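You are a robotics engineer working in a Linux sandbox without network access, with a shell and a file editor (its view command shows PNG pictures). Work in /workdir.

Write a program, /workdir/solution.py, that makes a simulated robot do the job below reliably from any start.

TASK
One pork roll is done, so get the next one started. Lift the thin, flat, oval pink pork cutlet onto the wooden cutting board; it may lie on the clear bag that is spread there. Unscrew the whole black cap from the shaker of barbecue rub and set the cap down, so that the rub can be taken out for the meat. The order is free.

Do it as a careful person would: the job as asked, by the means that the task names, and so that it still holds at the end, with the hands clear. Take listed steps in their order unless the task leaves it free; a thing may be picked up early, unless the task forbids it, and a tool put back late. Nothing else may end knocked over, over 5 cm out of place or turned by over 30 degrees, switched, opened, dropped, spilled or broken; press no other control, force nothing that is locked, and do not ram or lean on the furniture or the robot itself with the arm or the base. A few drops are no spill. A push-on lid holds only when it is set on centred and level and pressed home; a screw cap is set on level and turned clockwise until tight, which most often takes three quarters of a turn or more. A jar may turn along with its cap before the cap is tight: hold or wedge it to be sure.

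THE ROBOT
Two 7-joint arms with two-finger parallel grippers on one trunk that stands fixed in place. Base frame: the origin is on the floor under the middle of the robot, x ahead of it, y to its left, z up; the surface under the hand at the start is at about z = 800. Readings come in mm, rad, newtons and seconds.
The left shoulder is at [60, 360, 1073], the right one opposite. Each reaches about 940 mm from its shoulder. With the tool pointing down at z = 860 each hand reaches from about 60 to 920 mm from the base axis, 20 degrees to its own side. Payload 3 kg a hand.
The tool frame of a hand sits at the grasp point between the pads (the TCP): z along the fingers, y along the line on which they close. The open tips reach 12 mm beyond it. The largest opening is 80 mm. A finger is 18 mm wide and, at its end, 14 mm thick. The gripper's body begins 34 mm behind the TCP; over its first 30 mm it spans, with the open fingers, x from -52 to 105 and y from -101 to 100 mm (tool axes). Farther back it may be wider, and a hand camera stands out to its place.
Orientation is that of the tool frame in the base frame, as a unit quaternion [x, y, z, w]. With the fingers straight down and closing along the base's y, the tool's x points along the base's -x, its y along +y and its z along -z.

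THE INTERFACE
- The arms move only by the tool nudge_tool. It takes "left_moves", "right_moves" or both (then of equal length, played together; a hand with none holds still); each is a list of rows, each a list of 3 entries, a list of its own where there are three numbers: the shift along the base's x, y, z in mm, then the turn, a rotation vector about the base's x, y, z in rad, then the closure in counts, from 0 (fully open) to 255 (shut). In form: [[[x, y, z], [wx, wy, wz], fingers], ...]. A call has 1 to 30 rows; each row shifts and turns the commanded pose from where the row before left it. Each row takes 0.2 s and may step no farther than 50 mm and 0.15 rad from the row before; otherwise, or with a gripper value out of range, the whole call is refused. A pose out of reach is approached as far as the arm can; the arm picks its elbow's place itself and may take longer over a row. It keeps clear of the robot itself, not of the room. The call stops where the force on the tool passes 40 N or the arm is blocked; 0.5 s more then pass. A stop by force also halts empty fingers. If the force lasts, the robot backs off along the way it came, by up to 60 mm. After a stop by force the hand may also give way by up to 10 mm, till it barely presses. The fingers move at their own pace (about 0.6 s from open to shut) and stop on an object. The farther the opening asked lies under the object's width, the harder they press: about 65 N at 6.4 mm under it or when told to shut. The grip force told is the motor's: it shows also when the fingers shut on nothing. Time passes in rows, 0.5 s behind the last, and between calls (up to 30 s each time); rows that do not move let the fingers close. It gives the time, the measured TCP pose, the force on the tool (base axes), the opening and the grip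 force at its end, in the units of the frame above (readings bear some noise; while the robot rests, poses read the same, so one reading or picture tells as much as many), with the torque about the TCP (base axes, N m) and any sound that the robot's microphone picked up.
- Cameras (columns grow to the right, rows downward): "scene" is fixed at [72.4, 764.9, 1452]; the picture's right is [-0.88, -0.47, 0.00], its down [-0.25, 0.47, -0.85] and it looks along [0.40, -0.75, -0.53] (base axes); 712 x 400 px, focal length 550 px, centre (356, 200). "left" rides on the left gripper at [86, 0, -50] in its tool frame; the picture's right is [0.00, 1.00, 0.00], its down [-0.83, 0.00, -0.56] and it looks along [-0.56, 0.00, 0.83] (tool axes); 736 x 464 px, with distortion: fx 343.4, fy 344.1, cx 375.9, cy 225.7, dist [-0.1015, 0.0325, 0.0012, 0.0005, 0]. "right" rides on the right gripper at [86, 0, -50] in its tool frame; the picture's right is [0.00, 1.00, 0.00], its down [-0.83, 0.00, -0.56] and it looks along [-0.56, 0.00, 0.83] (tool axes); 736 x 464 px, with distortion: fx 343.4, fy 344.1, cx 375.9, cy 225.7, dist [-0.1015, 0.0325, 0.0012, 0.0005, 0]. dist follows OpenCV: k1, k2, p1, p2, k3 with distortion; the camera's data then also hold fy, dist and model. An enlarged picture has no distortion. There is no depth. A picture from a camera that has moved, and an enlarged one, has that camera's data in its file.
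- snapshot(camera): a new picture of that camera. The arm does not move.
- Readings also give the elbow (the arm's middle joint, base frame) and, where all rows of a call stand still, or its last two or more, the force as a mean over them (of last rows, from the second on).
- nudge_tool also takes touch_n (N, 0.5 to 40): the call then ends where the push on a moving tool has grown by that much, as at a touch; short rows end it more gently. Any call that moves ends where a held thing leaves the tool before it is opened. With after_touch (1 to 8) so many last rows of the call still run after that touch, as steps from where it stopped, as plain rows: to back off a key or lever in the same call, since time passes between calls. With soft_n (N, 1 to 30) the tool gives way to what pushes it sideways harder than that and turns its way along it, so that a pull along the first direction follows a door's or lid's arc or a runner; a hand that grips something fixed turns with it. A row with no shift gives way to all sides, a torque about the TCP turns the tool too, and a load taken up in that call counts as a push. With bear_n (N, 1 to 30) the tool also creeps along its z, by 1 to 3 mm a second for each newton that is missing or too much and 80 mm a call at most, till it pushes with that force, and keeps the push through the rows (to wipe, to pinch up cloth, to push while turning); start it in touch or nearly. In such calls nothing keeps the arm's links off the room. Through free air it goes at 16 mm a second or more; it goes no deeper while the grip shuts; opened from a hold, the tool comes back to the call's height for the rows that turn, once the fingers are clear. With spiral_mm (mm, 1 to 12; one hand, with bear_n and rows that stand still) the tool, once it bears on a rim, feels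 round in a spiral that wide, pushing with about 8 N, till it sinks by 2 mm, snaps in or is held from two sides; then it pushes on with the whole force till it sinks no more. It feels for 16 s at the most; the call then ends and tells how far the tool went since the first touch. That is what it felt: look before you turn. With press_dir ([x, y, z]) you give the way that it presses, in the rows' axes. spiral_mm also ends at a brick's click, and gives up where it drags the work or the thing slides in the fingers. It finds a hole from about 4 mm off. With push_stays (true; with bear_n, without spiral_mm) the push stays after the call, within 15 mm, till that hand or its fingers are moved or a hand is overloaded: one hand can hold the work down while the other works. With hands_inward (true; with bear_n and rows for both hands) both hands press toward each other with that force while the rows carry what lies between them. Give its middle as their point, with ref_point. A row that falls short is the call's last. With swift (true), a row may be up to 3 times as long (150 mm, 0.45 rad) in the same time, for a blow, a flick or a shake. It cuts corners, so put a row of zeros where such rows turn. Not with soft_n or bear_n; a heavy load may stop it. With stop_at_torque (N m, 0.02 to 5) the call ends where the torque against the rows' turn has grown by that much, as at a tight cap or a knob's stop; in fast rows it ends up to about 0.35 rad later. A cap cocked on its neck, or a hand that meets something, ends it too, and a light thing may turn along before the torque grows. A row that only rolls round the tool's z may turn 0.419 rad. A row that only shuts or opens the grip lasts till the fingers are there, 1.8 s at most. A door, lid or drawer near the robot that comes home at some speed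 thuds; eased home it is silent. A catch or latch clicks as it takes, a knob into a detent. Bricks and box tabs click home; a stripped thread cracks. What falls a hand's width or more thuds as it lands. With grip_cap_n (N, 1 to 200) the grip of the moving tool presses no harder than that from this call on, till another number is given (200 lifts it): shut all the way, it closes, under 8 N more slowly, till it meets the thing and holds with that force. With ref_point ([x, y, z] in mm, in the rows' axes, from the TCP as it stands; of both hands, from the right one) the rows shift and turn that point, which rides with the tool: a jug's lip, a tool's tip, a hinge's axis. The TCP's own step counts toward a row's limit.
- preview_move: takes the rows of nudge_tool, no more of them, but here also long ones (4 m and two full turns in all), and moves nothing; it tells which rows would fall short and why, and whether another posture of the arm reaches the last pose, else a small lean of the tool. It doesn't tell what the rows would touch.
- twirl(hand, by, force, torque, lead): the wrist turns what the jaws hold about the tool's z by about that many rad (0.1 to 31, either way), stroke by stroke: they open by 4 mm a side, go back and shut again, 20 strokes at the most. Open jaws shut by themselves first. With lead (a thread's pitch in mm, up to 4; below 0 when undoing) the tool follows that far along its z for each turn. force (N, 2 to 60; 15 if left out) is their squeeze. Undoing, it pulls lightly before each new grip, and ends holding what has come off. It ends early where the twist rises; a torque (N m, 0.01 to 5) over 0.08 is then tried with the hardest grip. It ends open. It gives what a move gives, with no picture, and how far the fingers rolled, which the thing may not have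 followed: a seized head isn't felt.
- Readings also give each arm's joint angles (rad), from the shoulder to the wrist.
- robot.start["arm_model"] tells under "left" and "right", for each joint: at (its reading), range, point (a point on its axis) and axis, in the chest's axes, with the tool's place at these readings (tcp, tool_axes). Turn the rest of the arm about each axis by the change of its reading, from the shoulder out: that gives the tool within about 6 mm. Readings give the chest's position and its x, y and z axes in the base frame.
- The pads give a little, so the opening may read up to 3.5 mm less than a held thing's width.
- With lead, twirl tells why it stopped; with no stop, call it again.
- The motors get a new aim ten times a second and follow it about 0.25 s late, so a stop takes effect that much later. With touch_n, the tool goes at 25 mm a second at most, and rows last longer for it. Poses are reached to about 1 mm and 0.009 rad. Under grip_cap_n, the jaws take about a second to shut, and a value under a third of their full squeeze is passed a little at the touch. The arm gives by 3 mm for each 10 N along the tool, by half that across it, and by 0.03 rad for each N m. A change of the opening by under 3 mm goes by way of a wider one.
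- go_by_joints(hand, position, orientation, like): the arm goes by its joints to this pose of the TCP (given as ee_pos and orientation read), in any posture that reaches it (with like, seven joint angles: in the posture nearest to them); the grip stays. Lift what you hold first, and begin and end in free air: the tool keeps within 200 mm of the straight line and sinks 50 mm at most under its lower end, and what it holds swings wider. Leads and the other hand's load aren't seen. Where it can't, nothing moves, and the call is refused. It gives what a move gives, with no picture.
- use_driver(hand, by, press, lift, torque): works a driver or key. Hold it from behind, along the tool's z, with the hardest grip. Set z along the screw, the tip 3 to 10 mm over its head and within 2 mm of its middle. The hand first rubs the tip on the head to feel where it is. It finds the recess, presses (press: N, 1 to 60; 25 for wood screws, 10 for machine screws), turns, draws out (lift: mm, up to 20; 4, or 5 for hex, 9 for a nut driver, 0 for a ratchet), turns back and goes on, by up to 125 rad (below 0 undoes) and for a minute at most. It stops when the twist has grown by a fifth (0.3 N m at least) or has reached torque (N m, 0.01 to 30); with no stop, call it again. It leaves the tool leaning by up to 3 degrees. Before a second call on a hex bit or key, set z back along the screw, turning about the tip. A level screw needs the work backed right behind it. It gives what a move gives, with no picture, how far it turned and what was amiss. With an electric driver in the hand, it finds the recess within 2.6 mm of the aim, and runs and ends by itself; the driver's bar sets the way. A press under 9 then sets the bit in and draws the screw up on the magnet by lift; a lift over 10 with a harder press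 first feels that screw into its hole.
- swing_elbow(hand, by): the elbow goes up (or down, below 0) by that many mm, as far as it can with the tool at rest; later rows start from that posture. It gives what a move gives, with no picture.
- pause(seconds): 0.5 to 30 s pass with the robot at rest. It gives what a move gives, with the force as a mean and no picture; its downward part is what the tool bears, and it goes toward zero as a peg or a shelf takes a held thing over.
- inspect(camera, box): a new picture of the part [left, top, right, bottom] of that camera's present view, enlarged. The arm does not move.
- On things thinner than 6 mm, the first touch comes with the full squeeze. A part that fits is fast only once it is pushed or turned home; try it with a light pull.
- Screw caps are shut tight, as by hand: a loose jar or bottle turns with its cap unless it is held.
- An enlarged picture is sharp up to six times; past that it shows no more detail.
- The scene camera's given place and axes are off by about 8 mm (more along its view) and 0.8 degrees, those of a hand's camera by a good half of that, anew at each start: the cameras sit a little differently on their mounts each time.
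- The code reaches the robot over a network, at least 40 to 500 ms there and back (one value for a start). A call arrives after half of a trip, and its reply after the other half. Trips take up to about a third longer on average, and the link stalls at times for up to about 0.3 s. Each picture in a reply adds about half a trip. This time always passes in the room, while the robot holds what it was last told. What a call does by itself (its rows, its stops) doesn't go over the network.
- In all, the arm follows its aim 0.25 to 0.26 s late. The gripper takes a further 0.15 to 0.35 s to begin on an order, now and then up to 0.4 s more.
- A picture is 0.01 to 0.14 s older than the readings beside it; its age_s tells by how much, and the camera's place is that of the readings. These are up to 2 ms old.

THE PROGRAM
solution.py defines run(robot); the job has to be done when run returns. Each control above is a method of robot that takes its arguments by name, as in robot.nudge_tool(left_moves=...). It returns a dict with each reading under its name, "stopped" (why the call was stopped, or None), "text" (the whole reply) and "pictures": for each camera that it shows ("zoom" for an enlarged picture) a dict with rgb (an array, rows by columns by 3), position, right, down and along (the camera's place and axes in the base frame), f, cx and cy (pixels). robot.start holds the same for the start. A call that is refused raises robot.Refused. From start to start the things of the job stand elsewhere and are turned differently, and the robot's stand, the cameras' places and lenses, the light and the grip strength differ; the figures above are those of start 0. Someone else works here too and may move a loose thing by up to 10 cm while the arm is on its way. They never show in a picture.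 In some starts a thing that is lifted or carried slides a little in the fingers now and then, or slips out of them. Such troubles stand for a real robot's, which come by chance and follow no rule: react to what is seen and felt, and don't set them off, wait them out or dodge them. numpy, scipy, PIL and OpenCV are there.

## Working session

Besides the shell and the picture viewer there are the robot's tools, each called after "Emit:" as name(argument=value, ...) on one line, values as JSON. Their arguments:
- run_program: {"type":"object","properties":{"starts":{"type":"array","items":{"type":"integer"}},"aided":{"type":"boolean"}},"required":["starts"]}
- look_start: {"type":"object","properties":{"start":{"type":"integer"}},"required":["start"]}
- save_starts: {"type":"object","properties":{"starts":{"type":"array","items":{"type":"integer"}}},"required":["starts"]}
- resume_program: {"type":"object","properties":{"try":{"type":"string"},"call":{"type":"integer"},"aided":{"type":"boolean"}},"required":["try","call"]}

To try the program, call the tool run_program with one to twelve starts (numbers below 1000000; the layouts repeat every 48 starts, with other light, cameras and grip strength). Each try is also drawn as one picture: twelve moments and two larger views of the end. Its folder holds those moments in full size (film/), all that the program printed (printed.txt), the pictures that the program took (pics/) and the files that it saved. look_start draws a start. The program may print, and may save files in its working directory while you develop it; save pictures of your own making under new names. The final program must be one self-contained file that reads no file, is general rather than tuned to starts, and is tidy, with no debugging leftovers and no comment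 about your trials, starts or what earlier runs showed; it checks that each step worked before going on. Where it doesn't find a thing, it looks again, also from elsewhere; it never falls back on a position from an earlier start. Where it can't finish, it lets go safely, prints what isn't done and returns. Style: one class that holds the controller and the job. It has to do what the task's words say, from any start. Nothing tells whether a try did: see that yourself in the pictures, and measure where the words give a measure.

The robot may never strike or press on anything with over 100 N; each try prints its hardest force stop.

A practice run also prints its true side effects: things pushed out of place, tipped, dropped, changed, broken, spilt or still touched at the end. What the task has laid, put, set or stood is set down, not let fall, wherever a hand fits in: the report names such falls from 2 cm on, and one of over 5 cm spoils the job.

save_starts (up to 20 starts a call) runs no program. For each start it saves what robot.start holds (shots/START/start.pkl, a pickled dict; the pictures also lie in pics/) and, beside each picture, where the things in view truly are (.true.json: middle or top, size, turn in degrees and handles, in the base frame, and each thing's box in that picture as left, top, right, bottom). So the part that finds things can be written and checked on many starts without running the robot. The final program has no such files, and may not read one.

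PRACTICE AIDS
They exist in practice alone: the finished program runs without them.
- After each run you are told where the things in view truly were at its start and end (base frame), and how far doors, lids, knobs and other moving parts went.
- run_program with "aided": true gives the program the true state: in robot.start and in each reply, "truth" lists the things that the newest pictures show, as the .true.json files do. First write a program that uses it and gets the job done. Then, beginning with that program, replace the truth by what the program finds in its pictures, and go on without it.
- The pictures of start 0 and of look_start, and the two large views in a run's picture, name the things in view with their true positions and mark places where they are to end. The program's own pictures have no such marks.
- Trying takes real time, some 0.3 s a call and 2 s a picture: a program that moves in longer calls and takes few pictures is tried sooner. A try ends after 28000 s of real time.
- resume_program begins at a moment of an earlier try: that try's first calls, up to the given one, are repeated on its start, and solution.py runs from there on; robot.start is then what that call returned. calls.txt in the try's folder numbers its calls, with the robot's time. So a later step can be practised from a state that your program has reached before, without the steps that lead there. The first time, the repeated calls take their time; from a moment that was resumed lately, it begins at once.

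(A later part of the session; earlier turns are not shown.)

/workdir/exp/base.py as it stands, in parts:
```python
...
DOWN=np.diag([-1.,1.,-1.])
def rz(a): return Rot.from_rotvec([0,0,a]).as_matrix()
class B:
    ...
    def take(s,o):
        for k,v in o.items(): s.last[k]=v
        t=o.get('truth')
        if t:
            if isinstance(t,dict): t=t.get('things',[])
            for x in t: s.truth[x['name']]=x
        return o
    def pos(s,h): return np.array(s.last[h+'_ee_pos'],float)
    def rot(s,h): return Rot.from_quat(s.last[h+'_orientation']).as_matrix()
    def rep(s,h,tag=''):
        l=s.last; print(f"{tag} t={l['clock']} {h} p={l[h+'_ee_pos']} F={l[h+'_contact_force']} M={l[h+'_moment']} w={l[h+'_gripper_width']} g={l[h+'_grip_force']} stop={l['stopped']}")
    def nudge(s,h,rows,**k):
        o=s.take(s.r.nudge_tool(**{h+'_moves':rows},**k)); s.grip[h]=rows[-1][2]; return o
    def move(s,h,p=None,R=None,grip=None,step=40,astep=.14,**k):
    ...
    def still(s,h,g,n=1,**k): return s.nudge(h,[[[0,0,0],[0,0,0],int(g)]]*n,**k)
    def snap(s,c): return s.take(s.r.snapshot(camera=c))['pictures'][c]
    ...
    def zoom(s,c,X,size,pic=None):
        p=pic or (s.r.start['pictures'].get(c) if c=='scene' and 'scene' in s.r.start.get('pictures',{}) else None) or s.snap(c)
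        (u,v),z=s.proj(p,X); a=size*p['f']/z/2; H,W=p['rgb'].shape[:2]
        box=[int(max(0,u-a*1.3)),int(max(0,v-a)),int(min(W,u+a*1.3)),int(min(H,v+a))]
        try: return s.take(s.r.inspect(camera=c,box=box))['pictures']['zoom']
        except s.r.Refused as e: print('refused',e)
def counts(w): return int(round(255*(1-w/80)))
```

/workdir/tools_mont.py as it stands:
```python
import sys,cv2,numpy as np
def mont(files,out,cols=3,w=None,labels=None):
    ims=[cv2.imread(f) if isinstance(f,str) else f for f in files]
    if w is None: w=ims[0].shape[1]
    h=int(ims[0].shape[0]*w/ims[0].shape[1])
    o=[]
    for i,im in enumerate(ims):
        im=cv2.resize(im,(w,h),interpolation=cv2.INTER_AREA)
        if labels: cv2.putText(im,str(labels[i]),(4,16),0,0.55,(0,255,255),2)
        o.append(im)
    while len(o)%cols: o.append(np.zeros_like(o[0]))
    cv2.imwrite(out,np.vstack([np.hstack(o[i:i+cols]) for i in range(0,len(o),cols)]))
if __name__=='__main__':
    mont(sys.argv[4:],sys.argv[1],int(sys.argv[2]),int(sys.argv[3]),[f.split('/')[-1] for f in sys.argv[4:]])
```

View /workdir/v/a.png

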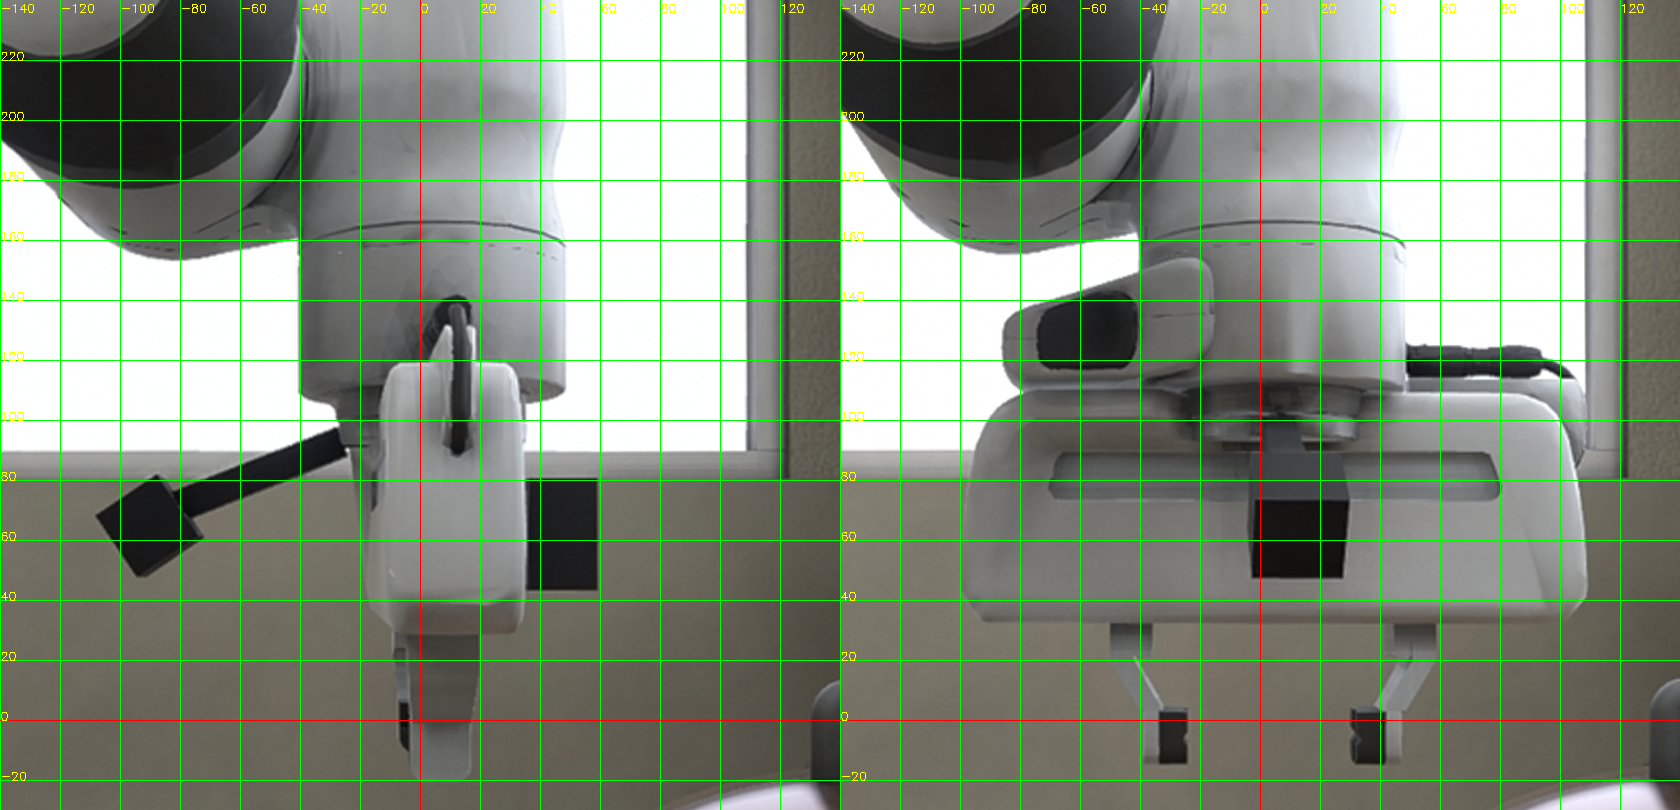

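```bash
cd /workdir; cat > exp/kin.py <<'E'
class Arm:
    def __init__(s,m,chest):
        s.at=np.array(m['at']); s.lo,s.hi=np.array(m['range']).T
        s.pt=np.array(m['point'])+chest; s.ax=np.array(m['axis']); s.ax/=np.linalg.norm(s.ax,axis=1)[:,None]
        s.tcp=np.array(m['tcp'])+chest; s.R=Rot.from_matrix(np.array(m['tool_axes']).T).as_matrix()
    def fk(s,q):
        turns=Rot.from_rotvec(s.ax*(np.array(q)-s.at)[:,None]).as_matrix()
        R=np.eye(3); t=np.zeros(3); P=[];A=[]
        for T,p,a in zip(turns,s.pt,s.ax):
            P.append(R@p+t); A.append(R@a); t=t+R@(p-T@p); R=R@T
        return R@s.tcp+t,R@s.R,np.array(P),np.array(A)
    def ik(s,p,R,q0,n=60):
        q=np.array(q0,float)
        for _ in range(n):
            x,M,P,A=s.fk(q)
            e=np.r_[(p-x)/300,Rot.from_matrix(R@M.T).as_rotvec()]
            if np.linalg.norm(e)<1e-3: return q
            J=np.vstack([np.cross(A,x-P).T/300,A.T])
            dq=J.T@np.linalg.solve(J@J.T+1e-3*np.eye(6),e)
            q=np.clip(q+dq*min(1,.5/np.abs(dq).max()),s.lo+.02,s.hi-.02)
        return None
    def margin(s,q): return np.minimum(q-s.lo,s.hi-q).min()
def side(az,th):
    z=np.array([np.cos(az)*np.cos(th),np.sin(az)*np.cos(th),-np.sin(th)]); y=np.array([np.sin(az),-np.cos(az),0]); return np.column_stack([np.cross(y,z),y,z])
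E
cat exp/base.py exp/kin.py > lib.py; python3 - <<'E'
from lib import *
import pickle
d=pickle.load(open('shots/0/start.pkl','rb'))
A=Arm(d['arm_model']['left'],np.array(d['chest position']))
print(side(-np.pi/2,.1))
rng=np.random.default_rng(0)
for xy in [(361,-56),(220,170),(316,224),(537,-2),(277,-145),(382,-217)]:
  print(xy)
  for az in (-45,-60,-75,-90,-105,-120,-135):
    R=side(np.radians(az),np.radians(7)); sols=[]
    for k in range(25):
        q=A.ik(np.array([*xy,857.]),R,rng.uniform(A.lo,A.hi)*.5+.25*(A.lo+A.hi))
        if q is not None:
            x,M,P,Ax=A.fk(q)
            if P[3][2]>1100: sols.append((A.margin(q),q,P[3],P[5],Ax[5]))
    sols.sort(key=lambda t:-t[0])
    if sols: m,q,e,w,a6=sols[0]; print('  ',az,len(sols),round(m,2),q,e.round(),w.round(),a6)
    else: print('  ',az,None)
E
```

```text
[[ 0.  -1.   0. ]
 [-0.1 -0.  -1. ]
 [ 1.   0.  -0.1]]
(361, -56)
   -45 5 0.22 [-0.84 -0.85  2.12  2.59 -2.64  1.03  0.6 ] [ -65.  114. 1248.] [187.  48. 954.] [-0.63 -0.54 -0.56]
   -60 5 0.17 [-0.45  0.93  1.04  2.59  2.69  1.05 -0.7 ] [ 342.  418. 1228.] [311. 143. 949.] [-0.62 -0.45  0.64]
   -75 9 0.47 [-0.35  0.75  0.96  2.54  2.39  0.94 -0.35] [ 318.  383. 1272.] [340. 141. 964.] [-0.9  -0.28  0.34]
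   -90 15 0.59 [-0.48  0.9   1.06  2.45  1.95  0.7  -0.16] [ 335.  423. 1237.] [375. 139. 968.] [-0.99 -0.02  0.16]
   -105 11 0.65 [-0.32  0.75  0.9   2.38  1.59  0.87  0.18] [ 321.  378. 1269.] [396. 136. 968.] [-0.94  0.28 -0.18]
   -120 18 0.78 [ 0.65  0.55 -0.1   2.26  1.59  1.49  0.34] [ 252.  224. 1300.] [433. 128. 965.] [-0.8   0.51 -0.33]
   -135 15 0.95 [ 0.82  0.66 -0.29  2.08  1.41  1.7   0.38] [ 252.  189. 1275.] [476. 106. 963.] [-0.62  0.69 -0.37]
(220, 170)
   -45 None
   -60 None
   -75 None
   -90 None
   -105 14 0.1 [-2.   -0.52  2.16  2.94  1.51  1.86 -0.12] [ 203.  210. 1325.] [281. 355. 969.] [-0.96  0.24  0.12]
   -120 18 0.25 [-1.58 -1.13  1.95  2.79  1.53  2.46 -0.2 ] [ 139.   62. 1180.] [333. 330. 968.] [-0.86  0.47  0.2 ]
   -135 23 0.41 [-1.52 -1.29  1.93  2.63  1.37  2.57 -0.34] [ 120.   45. 1134.] [379. 287. 965.] [-0.7   0.64  0.33]
(316, 224)
   -45 None
   -60 None
   -75 15 0.09 [-0.57  0.27  0.29  2.95  1.56  1.37 -0.06] [ 208.  426. 1357.] [271. 414. 969.] [-0.96 -0.27  0.06]
   -90 18 0.22 [-2.16 -0.68  2.08  2.81  1.59  2.03 -0.03] [ 248.  207. 1293.] [319. 419. 970.] [-1.   -0.    0.03]
   -105 16 0.35 [ 0.47  0.43 -0.6   2.68  1.23  1.71  0.01] [ 253.  314. 1333.] [365. 412. 970.] [-0.97  0.26 -0.01]
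   -120 14 0.53 [-2.1  -0.86  2.09  2.51  1.23  2.16 -0.14] [ 257.  168. 1249.] [424. 387. 969.] [-0.87  0.48  0.14]
   -135 17 0.67 [-1.98 -1.06  2.02  2.36  1.12  2.32 -0.28] [ 245.  120. 1196.] [471. 345. 966.] [-0.7   0.66  0.27]
(537, -2)
   -45 1 0.04 [-0.1   0.61  0.63  2.36  2.82  1.08 -0.25] [ 299.  335. 1294.] [414. 151. 967.] [-0.66 -0.71  0.24]
   -60 11 0.51 [-0.68  1.16  1.12  2.21  2.35  0.57 -0.55] [ 343.  495. 1165.] [479. 191. 956.] [-0.7  -0.48  0.52]
   -75 16 0.84 [-0.45  0.84  0.88  2.2   1.94  0.76  0.04] [ 331.  420. 1245.] [483. 185. 969.] [-0.97 -0.25 -0.04]
   -90 16 0.92 [-0.35  0.81  0.76  2.12  1.56  0.89  0.33] [ 333.  400. 1249.] [508. 193. 965.] [-0.95  0.04 -0.32]
   -105 16 1.03 [0.26 0.69 0.07 1.97 1.54 1.4  0.48] [ 315.  287. 1263.] [548. 198. 960.] [-0.84  0.28 -0.46]
   -120 16 0.93 [0.29 0.8  0.02 1.77 1.31 1.57 0.56] [ 332.  278. 1235.] [595. 191. 956.] [-0.7   0.48 -0.53]
   -135 15 0.8 [0.29 0.92 0.02 1.53 1.11 1.75 0.62] [ 348.  271. 1198.] [640. 173. 953.] [-0.53  0.63 -0.58]
(277, -145)
   -45 4 0.5 [-0.52 -1.13  2.02  2.37 -2.36  0.63  0.61] [-163.  145. 1175.] [102. -42. 954.] [-0.63 -0.53 -0.57]
   -60 1 0.12 [-0.78 -0.8   2.18  2.5  -2.74  1.06  0.53] [ -77.  129. 1259.] [140.   3. 957.] [-0.78 -0.38 -0.51]
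   -75 6 0.18 [-0.15  0.94  1.03  2.47  2.68  0.97 -0.65] [ 347.  332. 1226.] [278.  59. 952.] [-0.75 -0.28  0.6 ]
   -90 14 0.54 [-0.23  1.02  1.08  2.38  2.32  0.7  -0.48] [ 358.  354. 1207.] [318.  51. 960.] [-0.89 -0.06  0.46]
   -105 18 0.69 [-0.07  0.81  0.94  2.34  1.93  0.78 -0.02] [ 327.  312. 1255.] [329.  43. 970.] [-0.97  0.26  0.02]
   -120 19 0.77 [0.15 0.69 0.7  2.27 1.61 1.   0.27] [ 299.  270. 1277.] [354.  36. 966.] [-0.82  0.51 -0.26]
   -135 15 0.91 [ 0.98  0.62 -0.18  2.13  1.6   1.54  0.4 ] [ 213.  161. 1282.] [391.  18. 963.] [-0.62  0.68 -0.39]
(382, -217)
   -45 4 0.31 [ 2.29  1.3  -1.14  2.02 -2.55  0.56  0.77] [ -91.   75. 1125.] [ 199. -120.  945.] [-0.57 -0.45 -0.69]
   -60 None
   -75 6 0.28 [-0.11  1.19  1.08  2.05  2.59  0.65 -0.68] [ 374.  323. 1155.] [385. -12. 950.] [-0.73 -0.28  0.63]
   -90 19 0.71 [ 0.03  0.98  0.93  2.01  2.15  0.64 -0.12] [ 348.  286. 1208.] [393. -22. 969.] [-0.99 -0.02  0.12]
   -105 12 0.87 [0.19 0.86 0.72 1.97 1.77 0.82 0.28] [ 324.  253. 1233.] [409. -22. 966.] [-0.92  0.28 -0.28]
   -120 19 0.97 [ 0.82  0.75 -0.03  1.86  1.75  1.35  0.53] [ 251.  160. 1247.] [442. -25. 958.] [-0.72  0.48 -0.5 ]
   -135 13 0.87 [ 0.78  0.86 -0.03  1.66  1.5   1.5   0.62] [ 270.  155. 1217.] [485. -42. 953.] [-0.52  0.62 -0.58]
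```

```bash
cd /workdir; cat > exp/e3.py <<'E'
def quat(R): return Rot.from_matrix(R).as_quat().tolist()
def run(robot):
    b=B(robot)
    c=np.array(b.truth['black sifter cap']['centre']); 
    A=Arm(robot.start['arm_model']['left'],np.array(robot.start['chest position']))
    az=np.radians(-112); R=side(az,np.radians(7)); u=np.array([np.cos(az),np.sin(az),0])
    hold=np.array([c[0],c[1],858.])-3*u
    q=A.ik(hold,R,[.4,.6,.2,2.3,1.6,1.3,.3]); print(q)
    pre=hold-80*u+[0,0,170]; q1=A.ik(pre,R,q); print(q1)
    o=b.take(robot.go_by_joints(hand='left',position=pre.tolist(),orientation=quat(R),like=q1.tolist())); b.rep('left'); print(o['left_joint angles'])
    o=b.move('left',hold-80*u+[0,0,15],R,step=25); b.rep('left'); print(o['left_joint angles'])
    b.snap('left')
    o=b.move('left',hold-80*u,R,step=10,touch_n=5); b.rep('left')
    o=b.move('left',hold,R,step=10,touch_n=5); b.rep('left'); print(o['left_joint angles'])
    b.snap('left')
    o=b.still('left',255,grip_cap_n=40); b.rep('left')
    b.zoom('scene',c-[0,0,30],300)
    Rr=rz(az-np.pi)@DOWN
    o=b.move('right',[c[0],c[1],1040],Rr); b.rep('right')
    b.snap('right')
    print(robot.preview_move(right_moves=[[[0,0,-105],[0,0,0],0],[[0,0,0],[0,0,.5],0],[[0,0,0],[0,0,.3],0],[[0,0,0],[0,0,.3],0],[[0,0,0],[0,0,.5],0]])['text'])
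    o=b.move('right',[c[0],c[1],935],Rr,step=10,touch_n=5); b.rep('right'); print(o['text'])
    b.snap('right'); b.snap('left')
    b.zoom('scene',c,200)
E
cat exp/base.py exp/kin.py exp/e3.py > solution.py
```

```text
(no output)
```

Emit:
run_program(starts=[5], aided=true)

```text
start 5: the program ran to its end; ended at 21 s after 15 calls; force stops 0; side effects: rub shaker is still touched; picture: runs/006_start5/film.png
truly, at the start (base frame, mm): pounded pork cutlet middle [399.0, 204.0, 804.0]; cutting board top [840.0, 287.0, 820.0], turned -90.0 degrees; barbecue rub shaker middle [350.0, -11.0, 865.0], turned -25.0 degrees; shaker flap middle [355.0, -16.0, 947.0], turned to 62.0 degrees (shut 0.0, open 130.0); black sifter cap middle [350.0, -11.0, 925.0], turned -25.0 degrees; sauce flip lid middle [659.0, -80.0, 991.0], turned to -0.0 degrees (shut 0.0, open 150.0); button middle [505.0, -30.0, 817.0], slid to -0.0 (shut 0.0, open 2.0); probe thermometer middle [505.0, -115.0, 808.0], turned -90.0 degrees; barbecue sauce bottle middle [660.0, -80.0, 893.0], turned -90.0 degrees; pastry brush middle [575.0, -160.0, 806.0], turned -90.0 degrees; slab of sliced bacon middle [604.0, 474.0, 826.0]; bacon wrapper middle [596.0, 498.0, 818.0]; steel sauce bowl middle [690.0, -185.0, 826.0], turned -90.0 degrees; clear zip bag middle [716.0, 287.0, 820.0]; tongs middle [518.0, -386.0, 815.0], turned -90.0 degrees
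truly, at the end (base frame, mm): pounded pork cutlet middle [399.0, 204.0, 804.0]; cutting board top [840.0, 287.0, 820.0], turned -90.0 degrees; barbecue rub shaker middle [350.0, -11.0, 865.0], turned -25.0 degrees; black sifter cap middle [350.0, -11.0, 925.0], turned -25.0 degrees; shaker flap middle [355.0, -16.0, 947.0], turned to 62.0 degrees (shut 0.0, open 130.0); button middle [505.0, -30.0, 817.0], slid to -0.0 (shut 0.0, open 2.0); probe thermometer middle [505.0, -115.0, 808.0], turned -90.0 degrees; pastry brush middle [575.0, -160.0, 806.0], turned -90.0 degrees; steel sauce bowl middle [690.0, -185.0, 826.0], turned -90.0 degrees; tongs middle [518.0, -386.0, 815.0], turned -90.0 degrees
truly, parts that move: shaker flap turns from 0 (shut) to 130 (open) degrees: 62 at the start, 62 to 62 on the way, 62 at the end; sauce flip lid turns from 0 (shut) to 150 (open) degrees: -0 at the start, -0 to -0 on the way, -0 at the end; button slides from 0 (shut) to 2 (open) mm: -0 at the start, -0 to -0 on the way, -0 at the end
[0.32 0.46 0.16 2.43 1.6  1.36 0.25]
[ 0.18 -0.03  0.08  2.56  1.4   1.54  0.61]
 t=2.8 left p=[381.6, 66.0, 1027.9] F=[0.4, 0.5, -0.1] M=[-0.01, 0.0, -0.03] w=79.9 g=0.2 stop=None
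[0.194, -0.035, 0.068, 2.562, 1.4, 1.539, 0.609]
 t=4.8 left p=[380.5, 66.0, 873.6] F=[-0.2, -0.5, 0.6] M=[0.05, -0.01, 0.0] w=79.9 g=0.0 stop=None
[0.195, 0.414, 0.077, 2.456, 1.415, 1.461, 0.278]
 t=6.4 left p=[380.5, 65.9, 857.5] F=[-1.1, 0.3, 0.3] M=[-0.02, -0.02, 0.01] w=79.9 g=0.1 stop=None
 t=10.2 left p=[351.3, -8.2, 858.3] F=[-0.1, -0.5, -0.4] M=[-0.04, 0.03, -0.02] w=79.9 g=0.1 stop=None
[0.291, 0.463, 0.188, 2.436, 1.593, 1.349, 0.246]
 t=12.3 left p=[351.5, -8.0, 858.3] F=[0.3, -0.3, 0.2] M=[0.01, 0.06, 0.02] w=53.6 g=36.7 stop=None
 t=14.9 right p=[349.9, -12.2, 1039.2] F=[0.0, 0.3, -0.4] M=[-0.01, -0.03, -0.05] w=80.1 g=0.1 stop=None
every row is in reach
 t=20.1 right p=[350.5, -10.0, 935.3] F=[0.4, 0.8, -0.7] M=[-0.01, -0.01, 0.0] w=80.1 g=0.1 stop=None
clock: 20.1
left_ee_pos: [351.5, -8.0, 858.3]
left_orientation: [-0.42, 0.622, -0.371, -0.547]
left_contact_force: [0.1, -0.3, -0.5]
left_moment: [0.01, 0.02, 0.02]
left_gripper_width: 53.6
left_grip_force: 37.2
left_joint angles: [0.29, 0.463, 0.187, 2.436, 1.593, 1.349, 0.246]
left_elbow: [259.1, 280.5, 1323.0]
right_ee_pos: [350.5, -10.0, 935.3]
right_orientation: [-0.558, 0.83, 0.001, -0.001]
right_contact_force: [0.4, 0.8, -0.7]
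right_moment: [-0.01, -0.01, 0.0]
right_gripper_width: 80.1
right_grip_force: 0.1
right_joint angles: [0.791, -0.056, 0.087, 2.531, 0.014, 0.667, -0.319]
right_elbow: [100.3, -308.1, 1396.0]
right joints allow a turn about the tool's z of: [2.269, -3.316]
chest position: [0.0, 0.2, 1073.0]
chest axes: [[1.0, 0.0, 0.0], [0.0, 1.0, 0.0], [0.0, 0.0, 1.0]]
```

```bash
cd /workdir; cat > pv.sh <<'E'
#!/bin/bash
# pv.sh rundir cols width [pattern]
python3 /workdir/tools_mont.py /workdir/v/a.png ${2:-3} ${3:-600} $(ls /workdir/runs/$1*/pics/*.png | grep -v /000_ | grep -E "${4:-.}")
E
chmod +x pv.sh; ./pv.sh 006 3 620; cat runs/006*/calls.txt | tail -3
```

```text
13 20.2 s snapshot
14 20.4 s snapshot
15 20.6 s inspect
```

View /workdir/v/a.png

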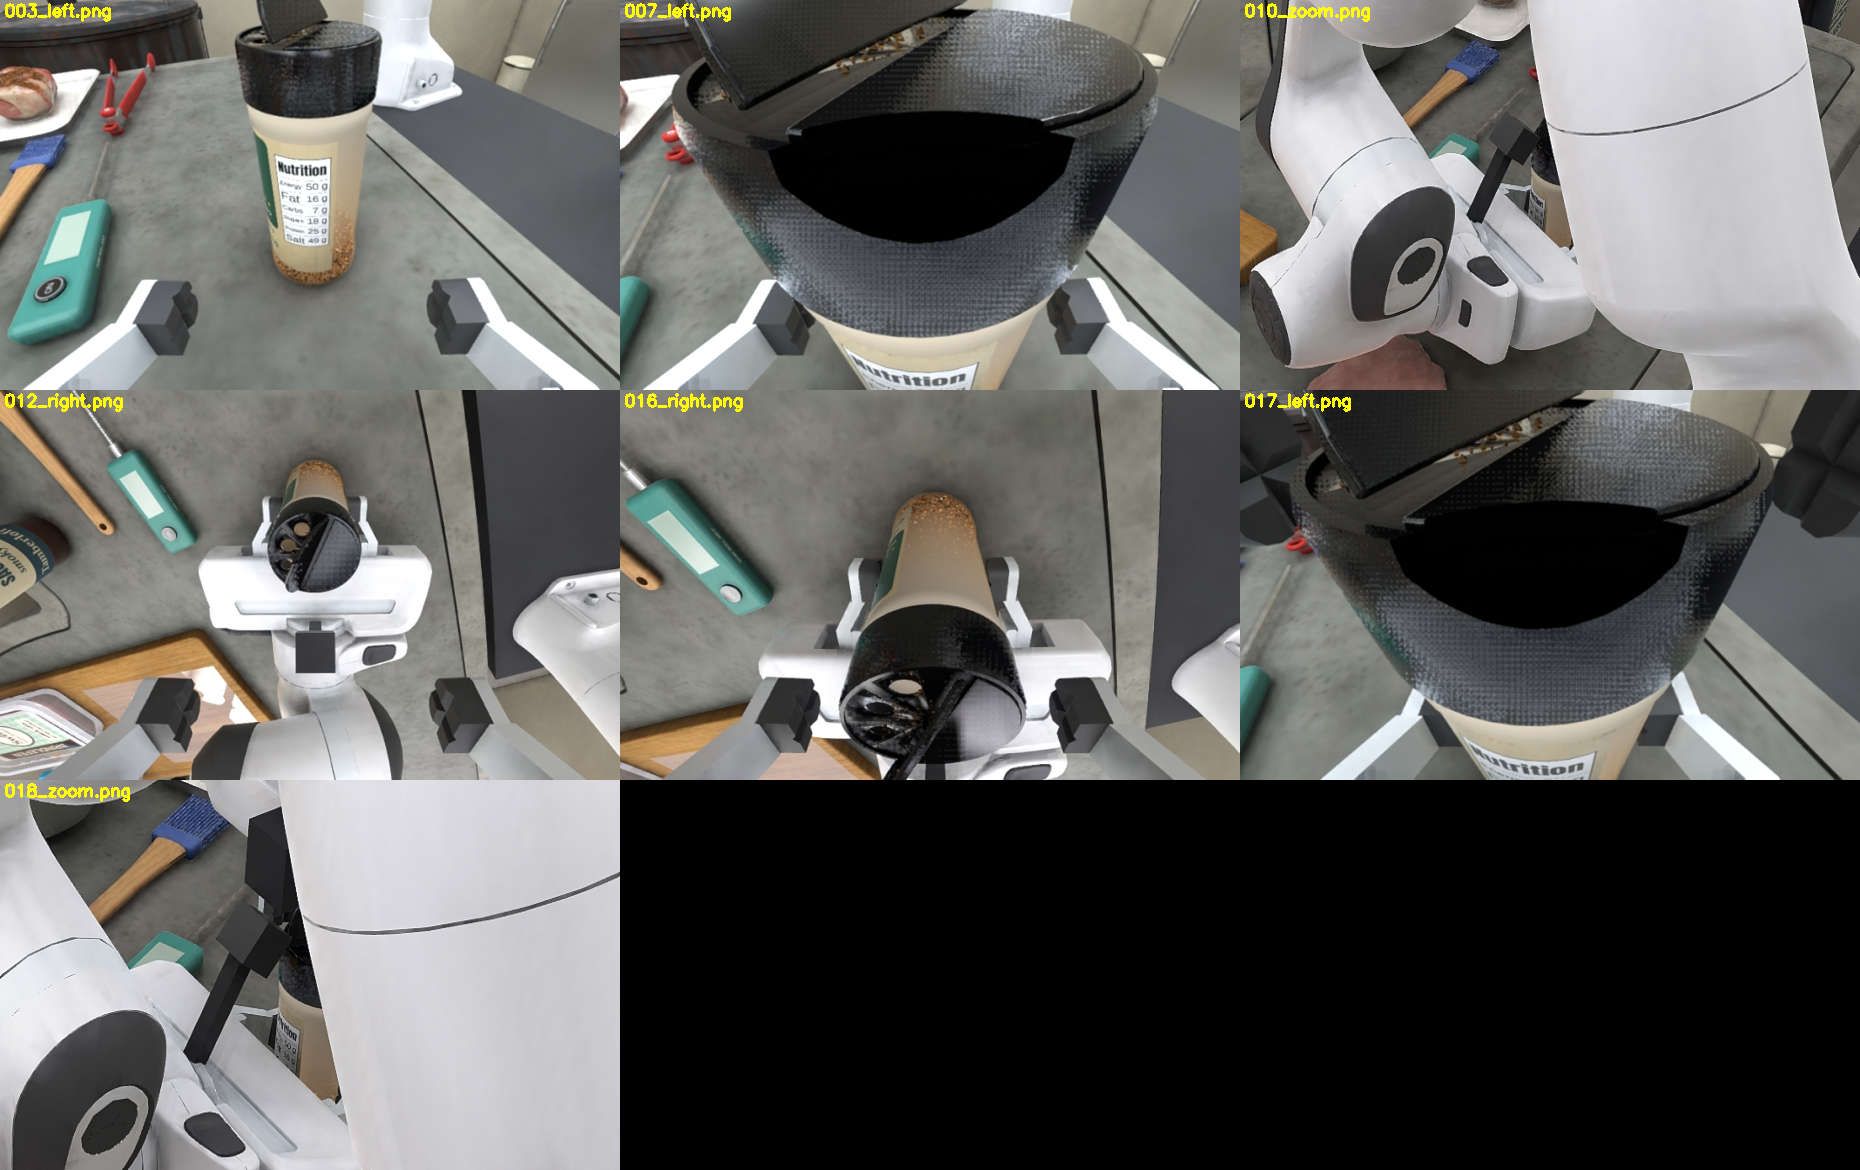

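```bash
cd /workdir; cat > exp/e4.py <<'E'
def run(robot):
    b=B(robot); b.grip['left']=255
    def yaw(): R=b.rot('right'); return np.degrees(np.arctan2(R[1,0],R[0,0]))
    b.move('right',None,rz(-.5)@b.rot('right'),astep=.3); b.rep('right'); b.rep('left')
    b.still('right',255,grip_cap_n=50); b.rep('right'); b.rep('left')
    for i in range(5):
        b.nudge('right',[[[0,0,0],[0,0,.1],255]]*2); b.rep('right',f'{yaw():.0f}'); b.rep('left')
    b.snap('right'); print(b.truth['black sifter cap'],b.truth['barbecue rub shaker'])
    for i in range(6):
        o=b.take(robot.twirl(hand='right',by=-3.0,force=20,lead=-3)); b.rep('right',f'{yaw():.0f}'); print(o['text'].split('chest axes')[1][40:], [k for k in o if not k.startswith(('left','right'))])
        b.snap('right'); print(b.truth['black sifter cap'],b.truth['barbecue rub shaker'])
        if 'off' in o['text']: break
E
cat exp/base.py exp/kin.py exp/e4.py > solution.py
```

```text
(no output)
```

Emit:
resume_program(try="runs/006_start5", call=15, aided=true)

```text
start 5: the program ran to its end; ended at 90 s after 20 calls; force stops 0; side effects: rub shaker is still touched; rub shaker/cap is still touched; picture: runs/007_start5/film.png
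truly, at the start (base frame, mm): pounded pork cutlet middle [399.0, 204.0, 804.0]; cutting board top [840.0, 287.0, 820.0], turned -90.0 degrees; barbecue rub shaker middle [350.0, -11.0, 865.0], turned -25.0 degrees; shaker flap middle [355.0, -16.0, 947.0], turned to 62.0 degrees (shut 0.0, open 130.0); black sifter cap middle [350.0, -11.0, 925.0], turned -25.0 degrees; sauce flip lid middle [659.0, -80.0, 991.0], turned to -0.0 degrees (shut 0.0, open 150.0); button middle [505.0, -30.0, 817.0], slid to -0.0 (shut 0.0, open 2.0); probe thermometer middle [505.0, -115.0, 808.0], turned -90.0 degrees; barbecue sauce bottle middle [660.0, -80.0, 893.0], turned -90.0 degrees; pastry brush middle [575.0, -160.0, 806.0], turned -90.0 degrees; slab of sliced bacon middle [604.0, 474.0, 826.0]; bacon wrapper middle [596.0, 498.0, 818.0]; steel sauce bowl middle [690.0, -185.0, 826.0], turned -90.0 degrees; clear zip bag middle [716.0, 287.0, 820.0]; tongs middle [518.0, -386.0, 815.0], turned -90.0 degrees
truly, at the end (base frame, mm): pounded pork cutlet middle [399.0, 204.0, 804.0]; cutting board top [840.0, 287.0, 820.0], turned -90.0 degrees; barbecue rub shaker middle [350.0, -12.0, 868.0], turned -15.0 degrees; black sifter cap middle [347.0, -20.0, 928.0], turned 143.0 degrees; shaker flap middle [343.0, -17.0, 951.0], turned to 61.9 degrees (shut 0.0, open 130.0); button middle [505.0, -30.0, 817.0], slid to -0.0 (shut 0.0, open 2.0); probe thermometer middle [505.0, -115.0, 808.0], turned -90.0 degrees; pastry brush middle [575.0, -160.0, 806.0], turned -90.0 degrees; sauce flip lid middle [659.0, -80.0, 991.0], turned to -0.0 degrees (shut 0.0, open 150.0); barbecue sauce bottle middle [660.0, -80.0, 893.0], turned -90.0 degrees; steel sauce bowl middle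 [690.0, -185.0, 826.0], turned -90.0 degrees
truly, parts that move: shaker flap turns from 0 (shut) to 130 (open) degrees: 62 at the start, 61.9 to 62 on the way, 61.9 at the end; sauce flip lid turns from 0 (shut) to 150 (open) degrees: -0 at the start, -0 to -0 on the way, -0 at the end; button slides from 0 (shut) to 2 (open) mm: -0 at the start, -0 to -0 on the way, -0 at the end
.0, -20.6, 942.4] F=[-0.1, -0.2, -0.3] M=[-0.06, 0.01, -0.02] w=0.1 g=40.6 stop=the jaws are shut, and hold nothing
0, 0.0, 1.0]]
fingers rolled: 0.0
strokes: 0
stopped: the jaws are shut, and hold nothing ['stopped', 'text', 'clock', 'chest position', 'chest axes', 'fingers rolled', 'strokes', 'truth', 'pictures']
{'name': 'black sifter cap', 'centre': [347.0, -20.0, 928.0], 'size': [55.0, 55.0, 22.0], 'yaw': 143.0, 'tilt': 7, 'foot_top_z': [913.0, 944.0]} {'name': 'barbecue rub shaker', 'centre': [350.0, -12.0, 868.0], 'size': [54.0, 54.0, 131.0], 'yaw': -15.0, 'tilt': 7, 'foot_top_z': [799.0, 936.0]}
6 t=85.6 right p=[385.0, -20.6, 942.4] F=[0.2, 0.0, 1.0] M=[-0.01, -0.04, -0.03] w=0.1 g=40.5 stop=the jaws are shut, and hold nothing
0, 0.0, 1.0]]
fingers rolled: 0.0
strokes: 0
stopped: the jaws are shut, and hold nothing ['stopped', 'text', 'clock', 'chest position', 'chest axes', 'fingers rolled', 'strokes', 'truth', 'pictures']
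{'name': 'black sifter cap', 'centre': [347.0, -20.0, 928.0], 'size': [55.0, 55.0, 22.0], 'yaw': 143.0, 'tilt': 7, 'foot_top_z': [913.0, 944.0]} {'name': 'barbecue rub shaker', 'centre': [350.0, -12.0, 868.0], 'size': [54.0, 54.0, 131.0], 'yaw': -15.0, 'tilt': 7, 'foot_top_z': [799.0, 936.0]}
6 t=87.9 right p=[385.0, -20.6, 942.4] F=[0.5, -0.5, 0.1] M=[0.02, -0.01, -0.01] w=0.1 g=40.3 stop=the jaws are shut, and hold nothing
0, 0.0, 1.0]]
fingers rolled: 0.0
strokes: 0
stopped: the jaws are shut, and hold nothing ['stopped', 'text', 'clock', 'chest position', 'chest axes', 'fingers rolled', 'strokes', 'truth', 'pictures']
{'name': 'black sifter cap', 'centre': [347.0, -20.0, 928.0], 'size': [55.0, 55.0, 22.0], 'yaw': 143.0, 'tilt': 7, 'foot_top_z': [913.0, 944.0]} {'name': 'barbecue rub shaker', 'centre': [350.0, -12.0, 868.0], 'size': [54.0, 54.0, 131.0], 'yaw': -15.0, 'tilt': 7, 'foot_top_z': [799.0, 936.0]}
6 t=90.2 right p=[385.0, -20.6, 942.4] F=[0.6, -0.2, 0.2] M=[-0.02, 0.0, -0.02] w=0.1 g=40.5 stop=the jaws are shut, and hold nothing
0, 0.0, 1.0]]
fingers rolled: 0.0
strokes: 0
stopped: the jaws are shut, and hold nothing ['stopped', 'text', 'clock', 'chest position', 'chest axes', 'fingers rolled', 'strokes', 'truth', 'pictures']
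{'name': 'black sifter cap', 'centre': [347.0, -20.0, 928.0], 'size': [55.0, 55.0, 22.0], 'yaw': 143.0, 'tilt': 7, 'foot_top_z': [913.0, 944.0]} {'name': 'barbecue rub shaker', 'centre': [350.0, -12.0, 868.0], 'size': [54.0, 54.0, 131.0], 'yaw': -15.0, 'tilt': 7, 'foot_top_z': [799.0, 936.0]}
```

```bash
cd /workdir; head -c 3800 runs/007*/printed.txt; ./pv.sh 007 3 500 '0(2|3|4).*right'; ls runs/007*/pics
```

```text
 t=21.7 right p=[350.1, -10.3, 935.3] F=[-0.5, 0.9, 0.6] M=[-0.02, 0.03, 0.0] w=80.1 g=0.1 stop=None
 t=21.7 left p=[351.0, -7.5, 858.9] F=[-0.3, 0.2, -0.3] M=[-0.02, 0.0, -0.04] w=53.7 g=36.0 stop=None
 t=23.5 right p=[350.2, -10.4, 935.3] F=[0.1, 0.3, 0.2] M=[0.0, -0.05, 0.0] w=55.1 g=52.5 stop=None
 t=23.5 left p=[351.0, -7.5, 858.9] F=[0.2, 0.0, -0.6] M=[-0.01, -0.02, -0.04] w=53.7 g=36.7 stop=None
-131 t=24.5 right p=[350.5, -10.2, 935.6] F=[1.1, -0.9, 0.4] M=[0.05, -0.07, -1.04] w=55.1 g=52.9 stop=None
 t=24.5 left p=[351.5, -7.1, 858.8] F=[-0.1, 0.4, -1.0] M=[-0.1, 0.11, 0.99] w=53.4 g=36.4 stop=None
-119 t=25.5 right p=[350.1, -10.4, 935.8] F=[-0.6, -1.0, 0.3] M=[0.04, 0.01, -0.74] w=55.1 g=52.6 stop=None
 t=25.5 left p=[351.4, -7.4, 858.8] F=[0.7, 0.6, 0.7] M=[-0.09, 0.08, 0.77] w=53.5 g=37.3 stop=None
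-106 t=26.5 right p=[349.8, -10.2, 935.6] F=[-1.5, -1.1, 2.5] M=[-0.03, 0.0, -0.15] w=55.1 g=52.9 stop=None
 t=26.5 left p=[351.1, -7.5, 858.8] F=[0.9, 1.7, 0.7] M=[-0.1, 0.09, 0.17] w=53.5 g=37.0 stop=None
-95 t=27.6 right p=[349.8, -10.0, 935.7] F=[-1.5, -0.6, 0.3] M=[0.08, -0.03, -0.06] w=55.1 g=52.6 stop=None
 t=27.6 left p=[351.2, -7.5, 858.8] F=[1.1, 1.3, -0.5] M=[-0.13, 0.14, 0.04] w=53.5 g=36.9 stop=None
-83 t=28.6 right p=[350.0, -9.7, 935.8] F=[-2.4, -2.0, 2.8] M=[-0.08, 0.02, -0.07] w=55.1 g=53.1 stop=None
 t=28.6 left p=[351.4, -7.2, 858.7] F=[1.9, 2.0, 1.0] M=[-0.21, 0.17, 0.05] w=53.5 g=36.8 stop=None
{'name': 'black sifter cap', 'centre': [350.0, -10.0, 925.0], 'size': [55.0, 55.0, 22.0], 'yaw': 32.0, 'tilt': 0, 'foot_top_z': [914.0, 937.0]} {'name': 'barbecue rub shaker', 'centre': [350.0, -10.0, 866.0], 'size': [54.0, 54.0, 131.0], 'yaw': -18.0, 'tilt': 0, 'foot_top_z': [800.0, 931.0]}
6 t=78.5 right p=[385.0, -20.6, 942.4] F=[0.3, -0.1, 0.0] M=[0.02, -0.01, 0.03] w=0.1 g=40.7 stop=the grip shut on nothing
0, 0.0, 1.0]]
fingers rolled: -1.868
strokes: 5
stopped: the grip shut on nothing ['stopped', 'text', 'clock', 'chest position', 'chest axes', 'fingers rolled', 'strokes', 'truth', 'pictures']
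{'name': 'black sifter cap', 'centre': [347.0, -20.0, 928.0], 'size': [55.0, 55.0, 22.0], 'yaw': 143.0, 'tilt': 7, 'foot_top_z': [913.0, 944.0]} {'name': 'barbecue rub shaker', 'centre': [349.0, -13.0, 868.0], 'size': [54.0, 54.0, 131.0], 'yaw': -15.0, 'tilt': 7, 'foot_top_z': [799.0, 936.0]}
6 t=80.9 right p=[385.0, -20.6, 942.4] F=[-0.6, 0.0, 0.0] M=[0.02, 0.01, 0.0] w=0.1 g=41.0 stop=the jaws are shut, and hold nothing
0, 0.0, 1.0]]
fingers rolled: 0.0
strokes: 0
stopped: the jaws are shut, and hold nothing ['stopped', 'text', 'clock', 'chest position', 'chest axes', 'fingers rolled', 'strokes', 'truth', 'pictures']
{'name': 'black sifter cap', 'centre': [347.0, -20.0, 928.0], 'size': [55.0, 55.0, 22.0], 'yaw': 143.0, 'tilt': 7, 'foot_top_z': [913.0, 944.0]} {'name': 'barbecue rub shaker', 'centre': [350.0, -12.0, 868.0], 'size': [54.0, 54.0, 131.0], 'yaw': -15.0, 'tilt': 7, 'foot_top_z': [799.0, 936.0]}
6 t=83.2 right p=[385.0, -20.6, 942.4] F=[-0.1, -0.2, -0.3] M=[-0.06, 0.01, -0.02] w=0.1 g=40.6 stop=the jaws are shut, and hold nothing
0, 0.0, 1.0]]
fingers rolled: 0.0
strokes: 0
stopped: the jaws are shut, and hold nothing ['stopped', 'text', 'clock', 'chest position', 'chest axes', 'fingers rolled', 'strokes', 'truth', 'pictures']
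{'name': 'black sifter cap', 'centre': [347.0, -20.0, 928.0], 'size': [55.0, 55.0, 22.0], 'yaw': 143.0, 'tilt': 7, 'foot_top_z': [913.0, 944.0]} {'name': 'barbecue rub shaker', 'centre': [350.0, -12.0, 868.0], 'size': [54.0, 54.0, 131.0], 'yaw': -15.0, 'tilt': 7, 'foot_top_z': [799.0, 936.0]}
6 t=85.6 right p=[385.0, -20.6, 942.4] F=[0.2, 0.0, 1.0] M=[-0.01, -0.04, -0.03] w=0.1 g=40.5 stop=the jaws are shut, and hold nothing
0, 0.0, 1.0]]
fingers rolled: 0.0
strokes: 0
stopped: the019_zoom.json
019_zoom.png
028_right.json
028_right.png
031_right.json
031_right.png
033_right.json
033_right.png
035_right.json
035_right.png
038_right.json
038_right.png
040_right.json
040_right.png
042_right.json
042_right.png
```

View /workdir/v/a.png

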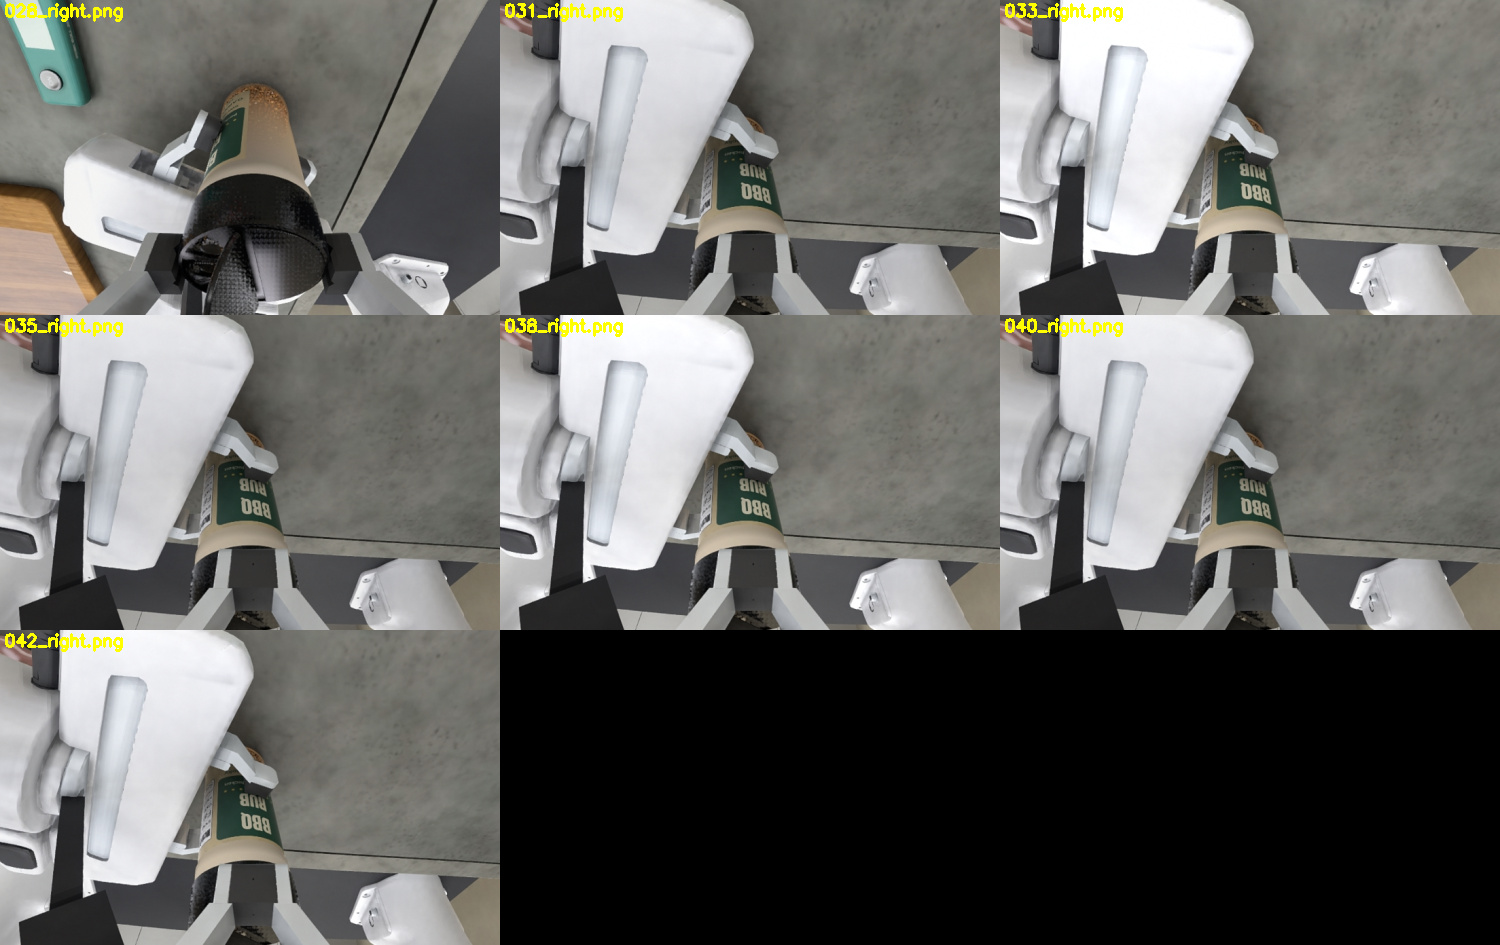

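```bash
cd /workdir; cat > exp/e4.py <<'E'
def run(robot):
    b=B(robot); b.grip['left']=255
    def yaw(): R=b.rot('right'); return np.degrees(np.arctan2(R[1,0],R[0,0]))
    b.still('left',255,grip_cap_n=200); b.rep('left')
    b.move('right',None,rz(-.55)@b.rot('right'),astep=.3); b.rep('right'); b.rep('left')
    Z=[0,0,0]; op=counts(68)
    for i in range(16):
        b.still('right',255,grip_cap_n=200 if i==0 else 30); b.rep('right','shut')
        b.nudge('right',[[[0,0,.13],[0,0,.275],255]]*4); b.rep('right',f'turn {yaw():.0f}')
        b.nudge('right',[[[0,0,3],Z,255]]+[[Z,Z,255]]*3); b.rep('right','pull'); print(b.last['right_mean force'],b.last['left_mean force'])
        b.snap('right'); t=b.truth['black sifter cap']; u=b.truth['barbecue rub shaker']; print('   ',t['centre'],t['yaw'],t['tilt'],t['foot_top_z'],u['centre'],u['yaw'],u['tilt'])
        if b.last['right_mean force'][2]>-2: break
        b.nudge('right',[[[0,0,-3],Z,255],[Z,Z,op]]+[[Z,[0,0,-.275],op]]*4)
    b.move('right',b.pos('right')+[0,0,10],step=3,touch_n=6); b.rep('right')
    b.snap('left')
    b.move('right',b.pos('right')+[0,0,25],step=5,touch_n=6); b.rep('right')
    b.snap('left');b.snap('right');t=b.truth['black sifter cap'];print(t)
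E
cat exp/base.py exp/kin.py exp/e4.py > solution.py
```

```text
(no output)
```

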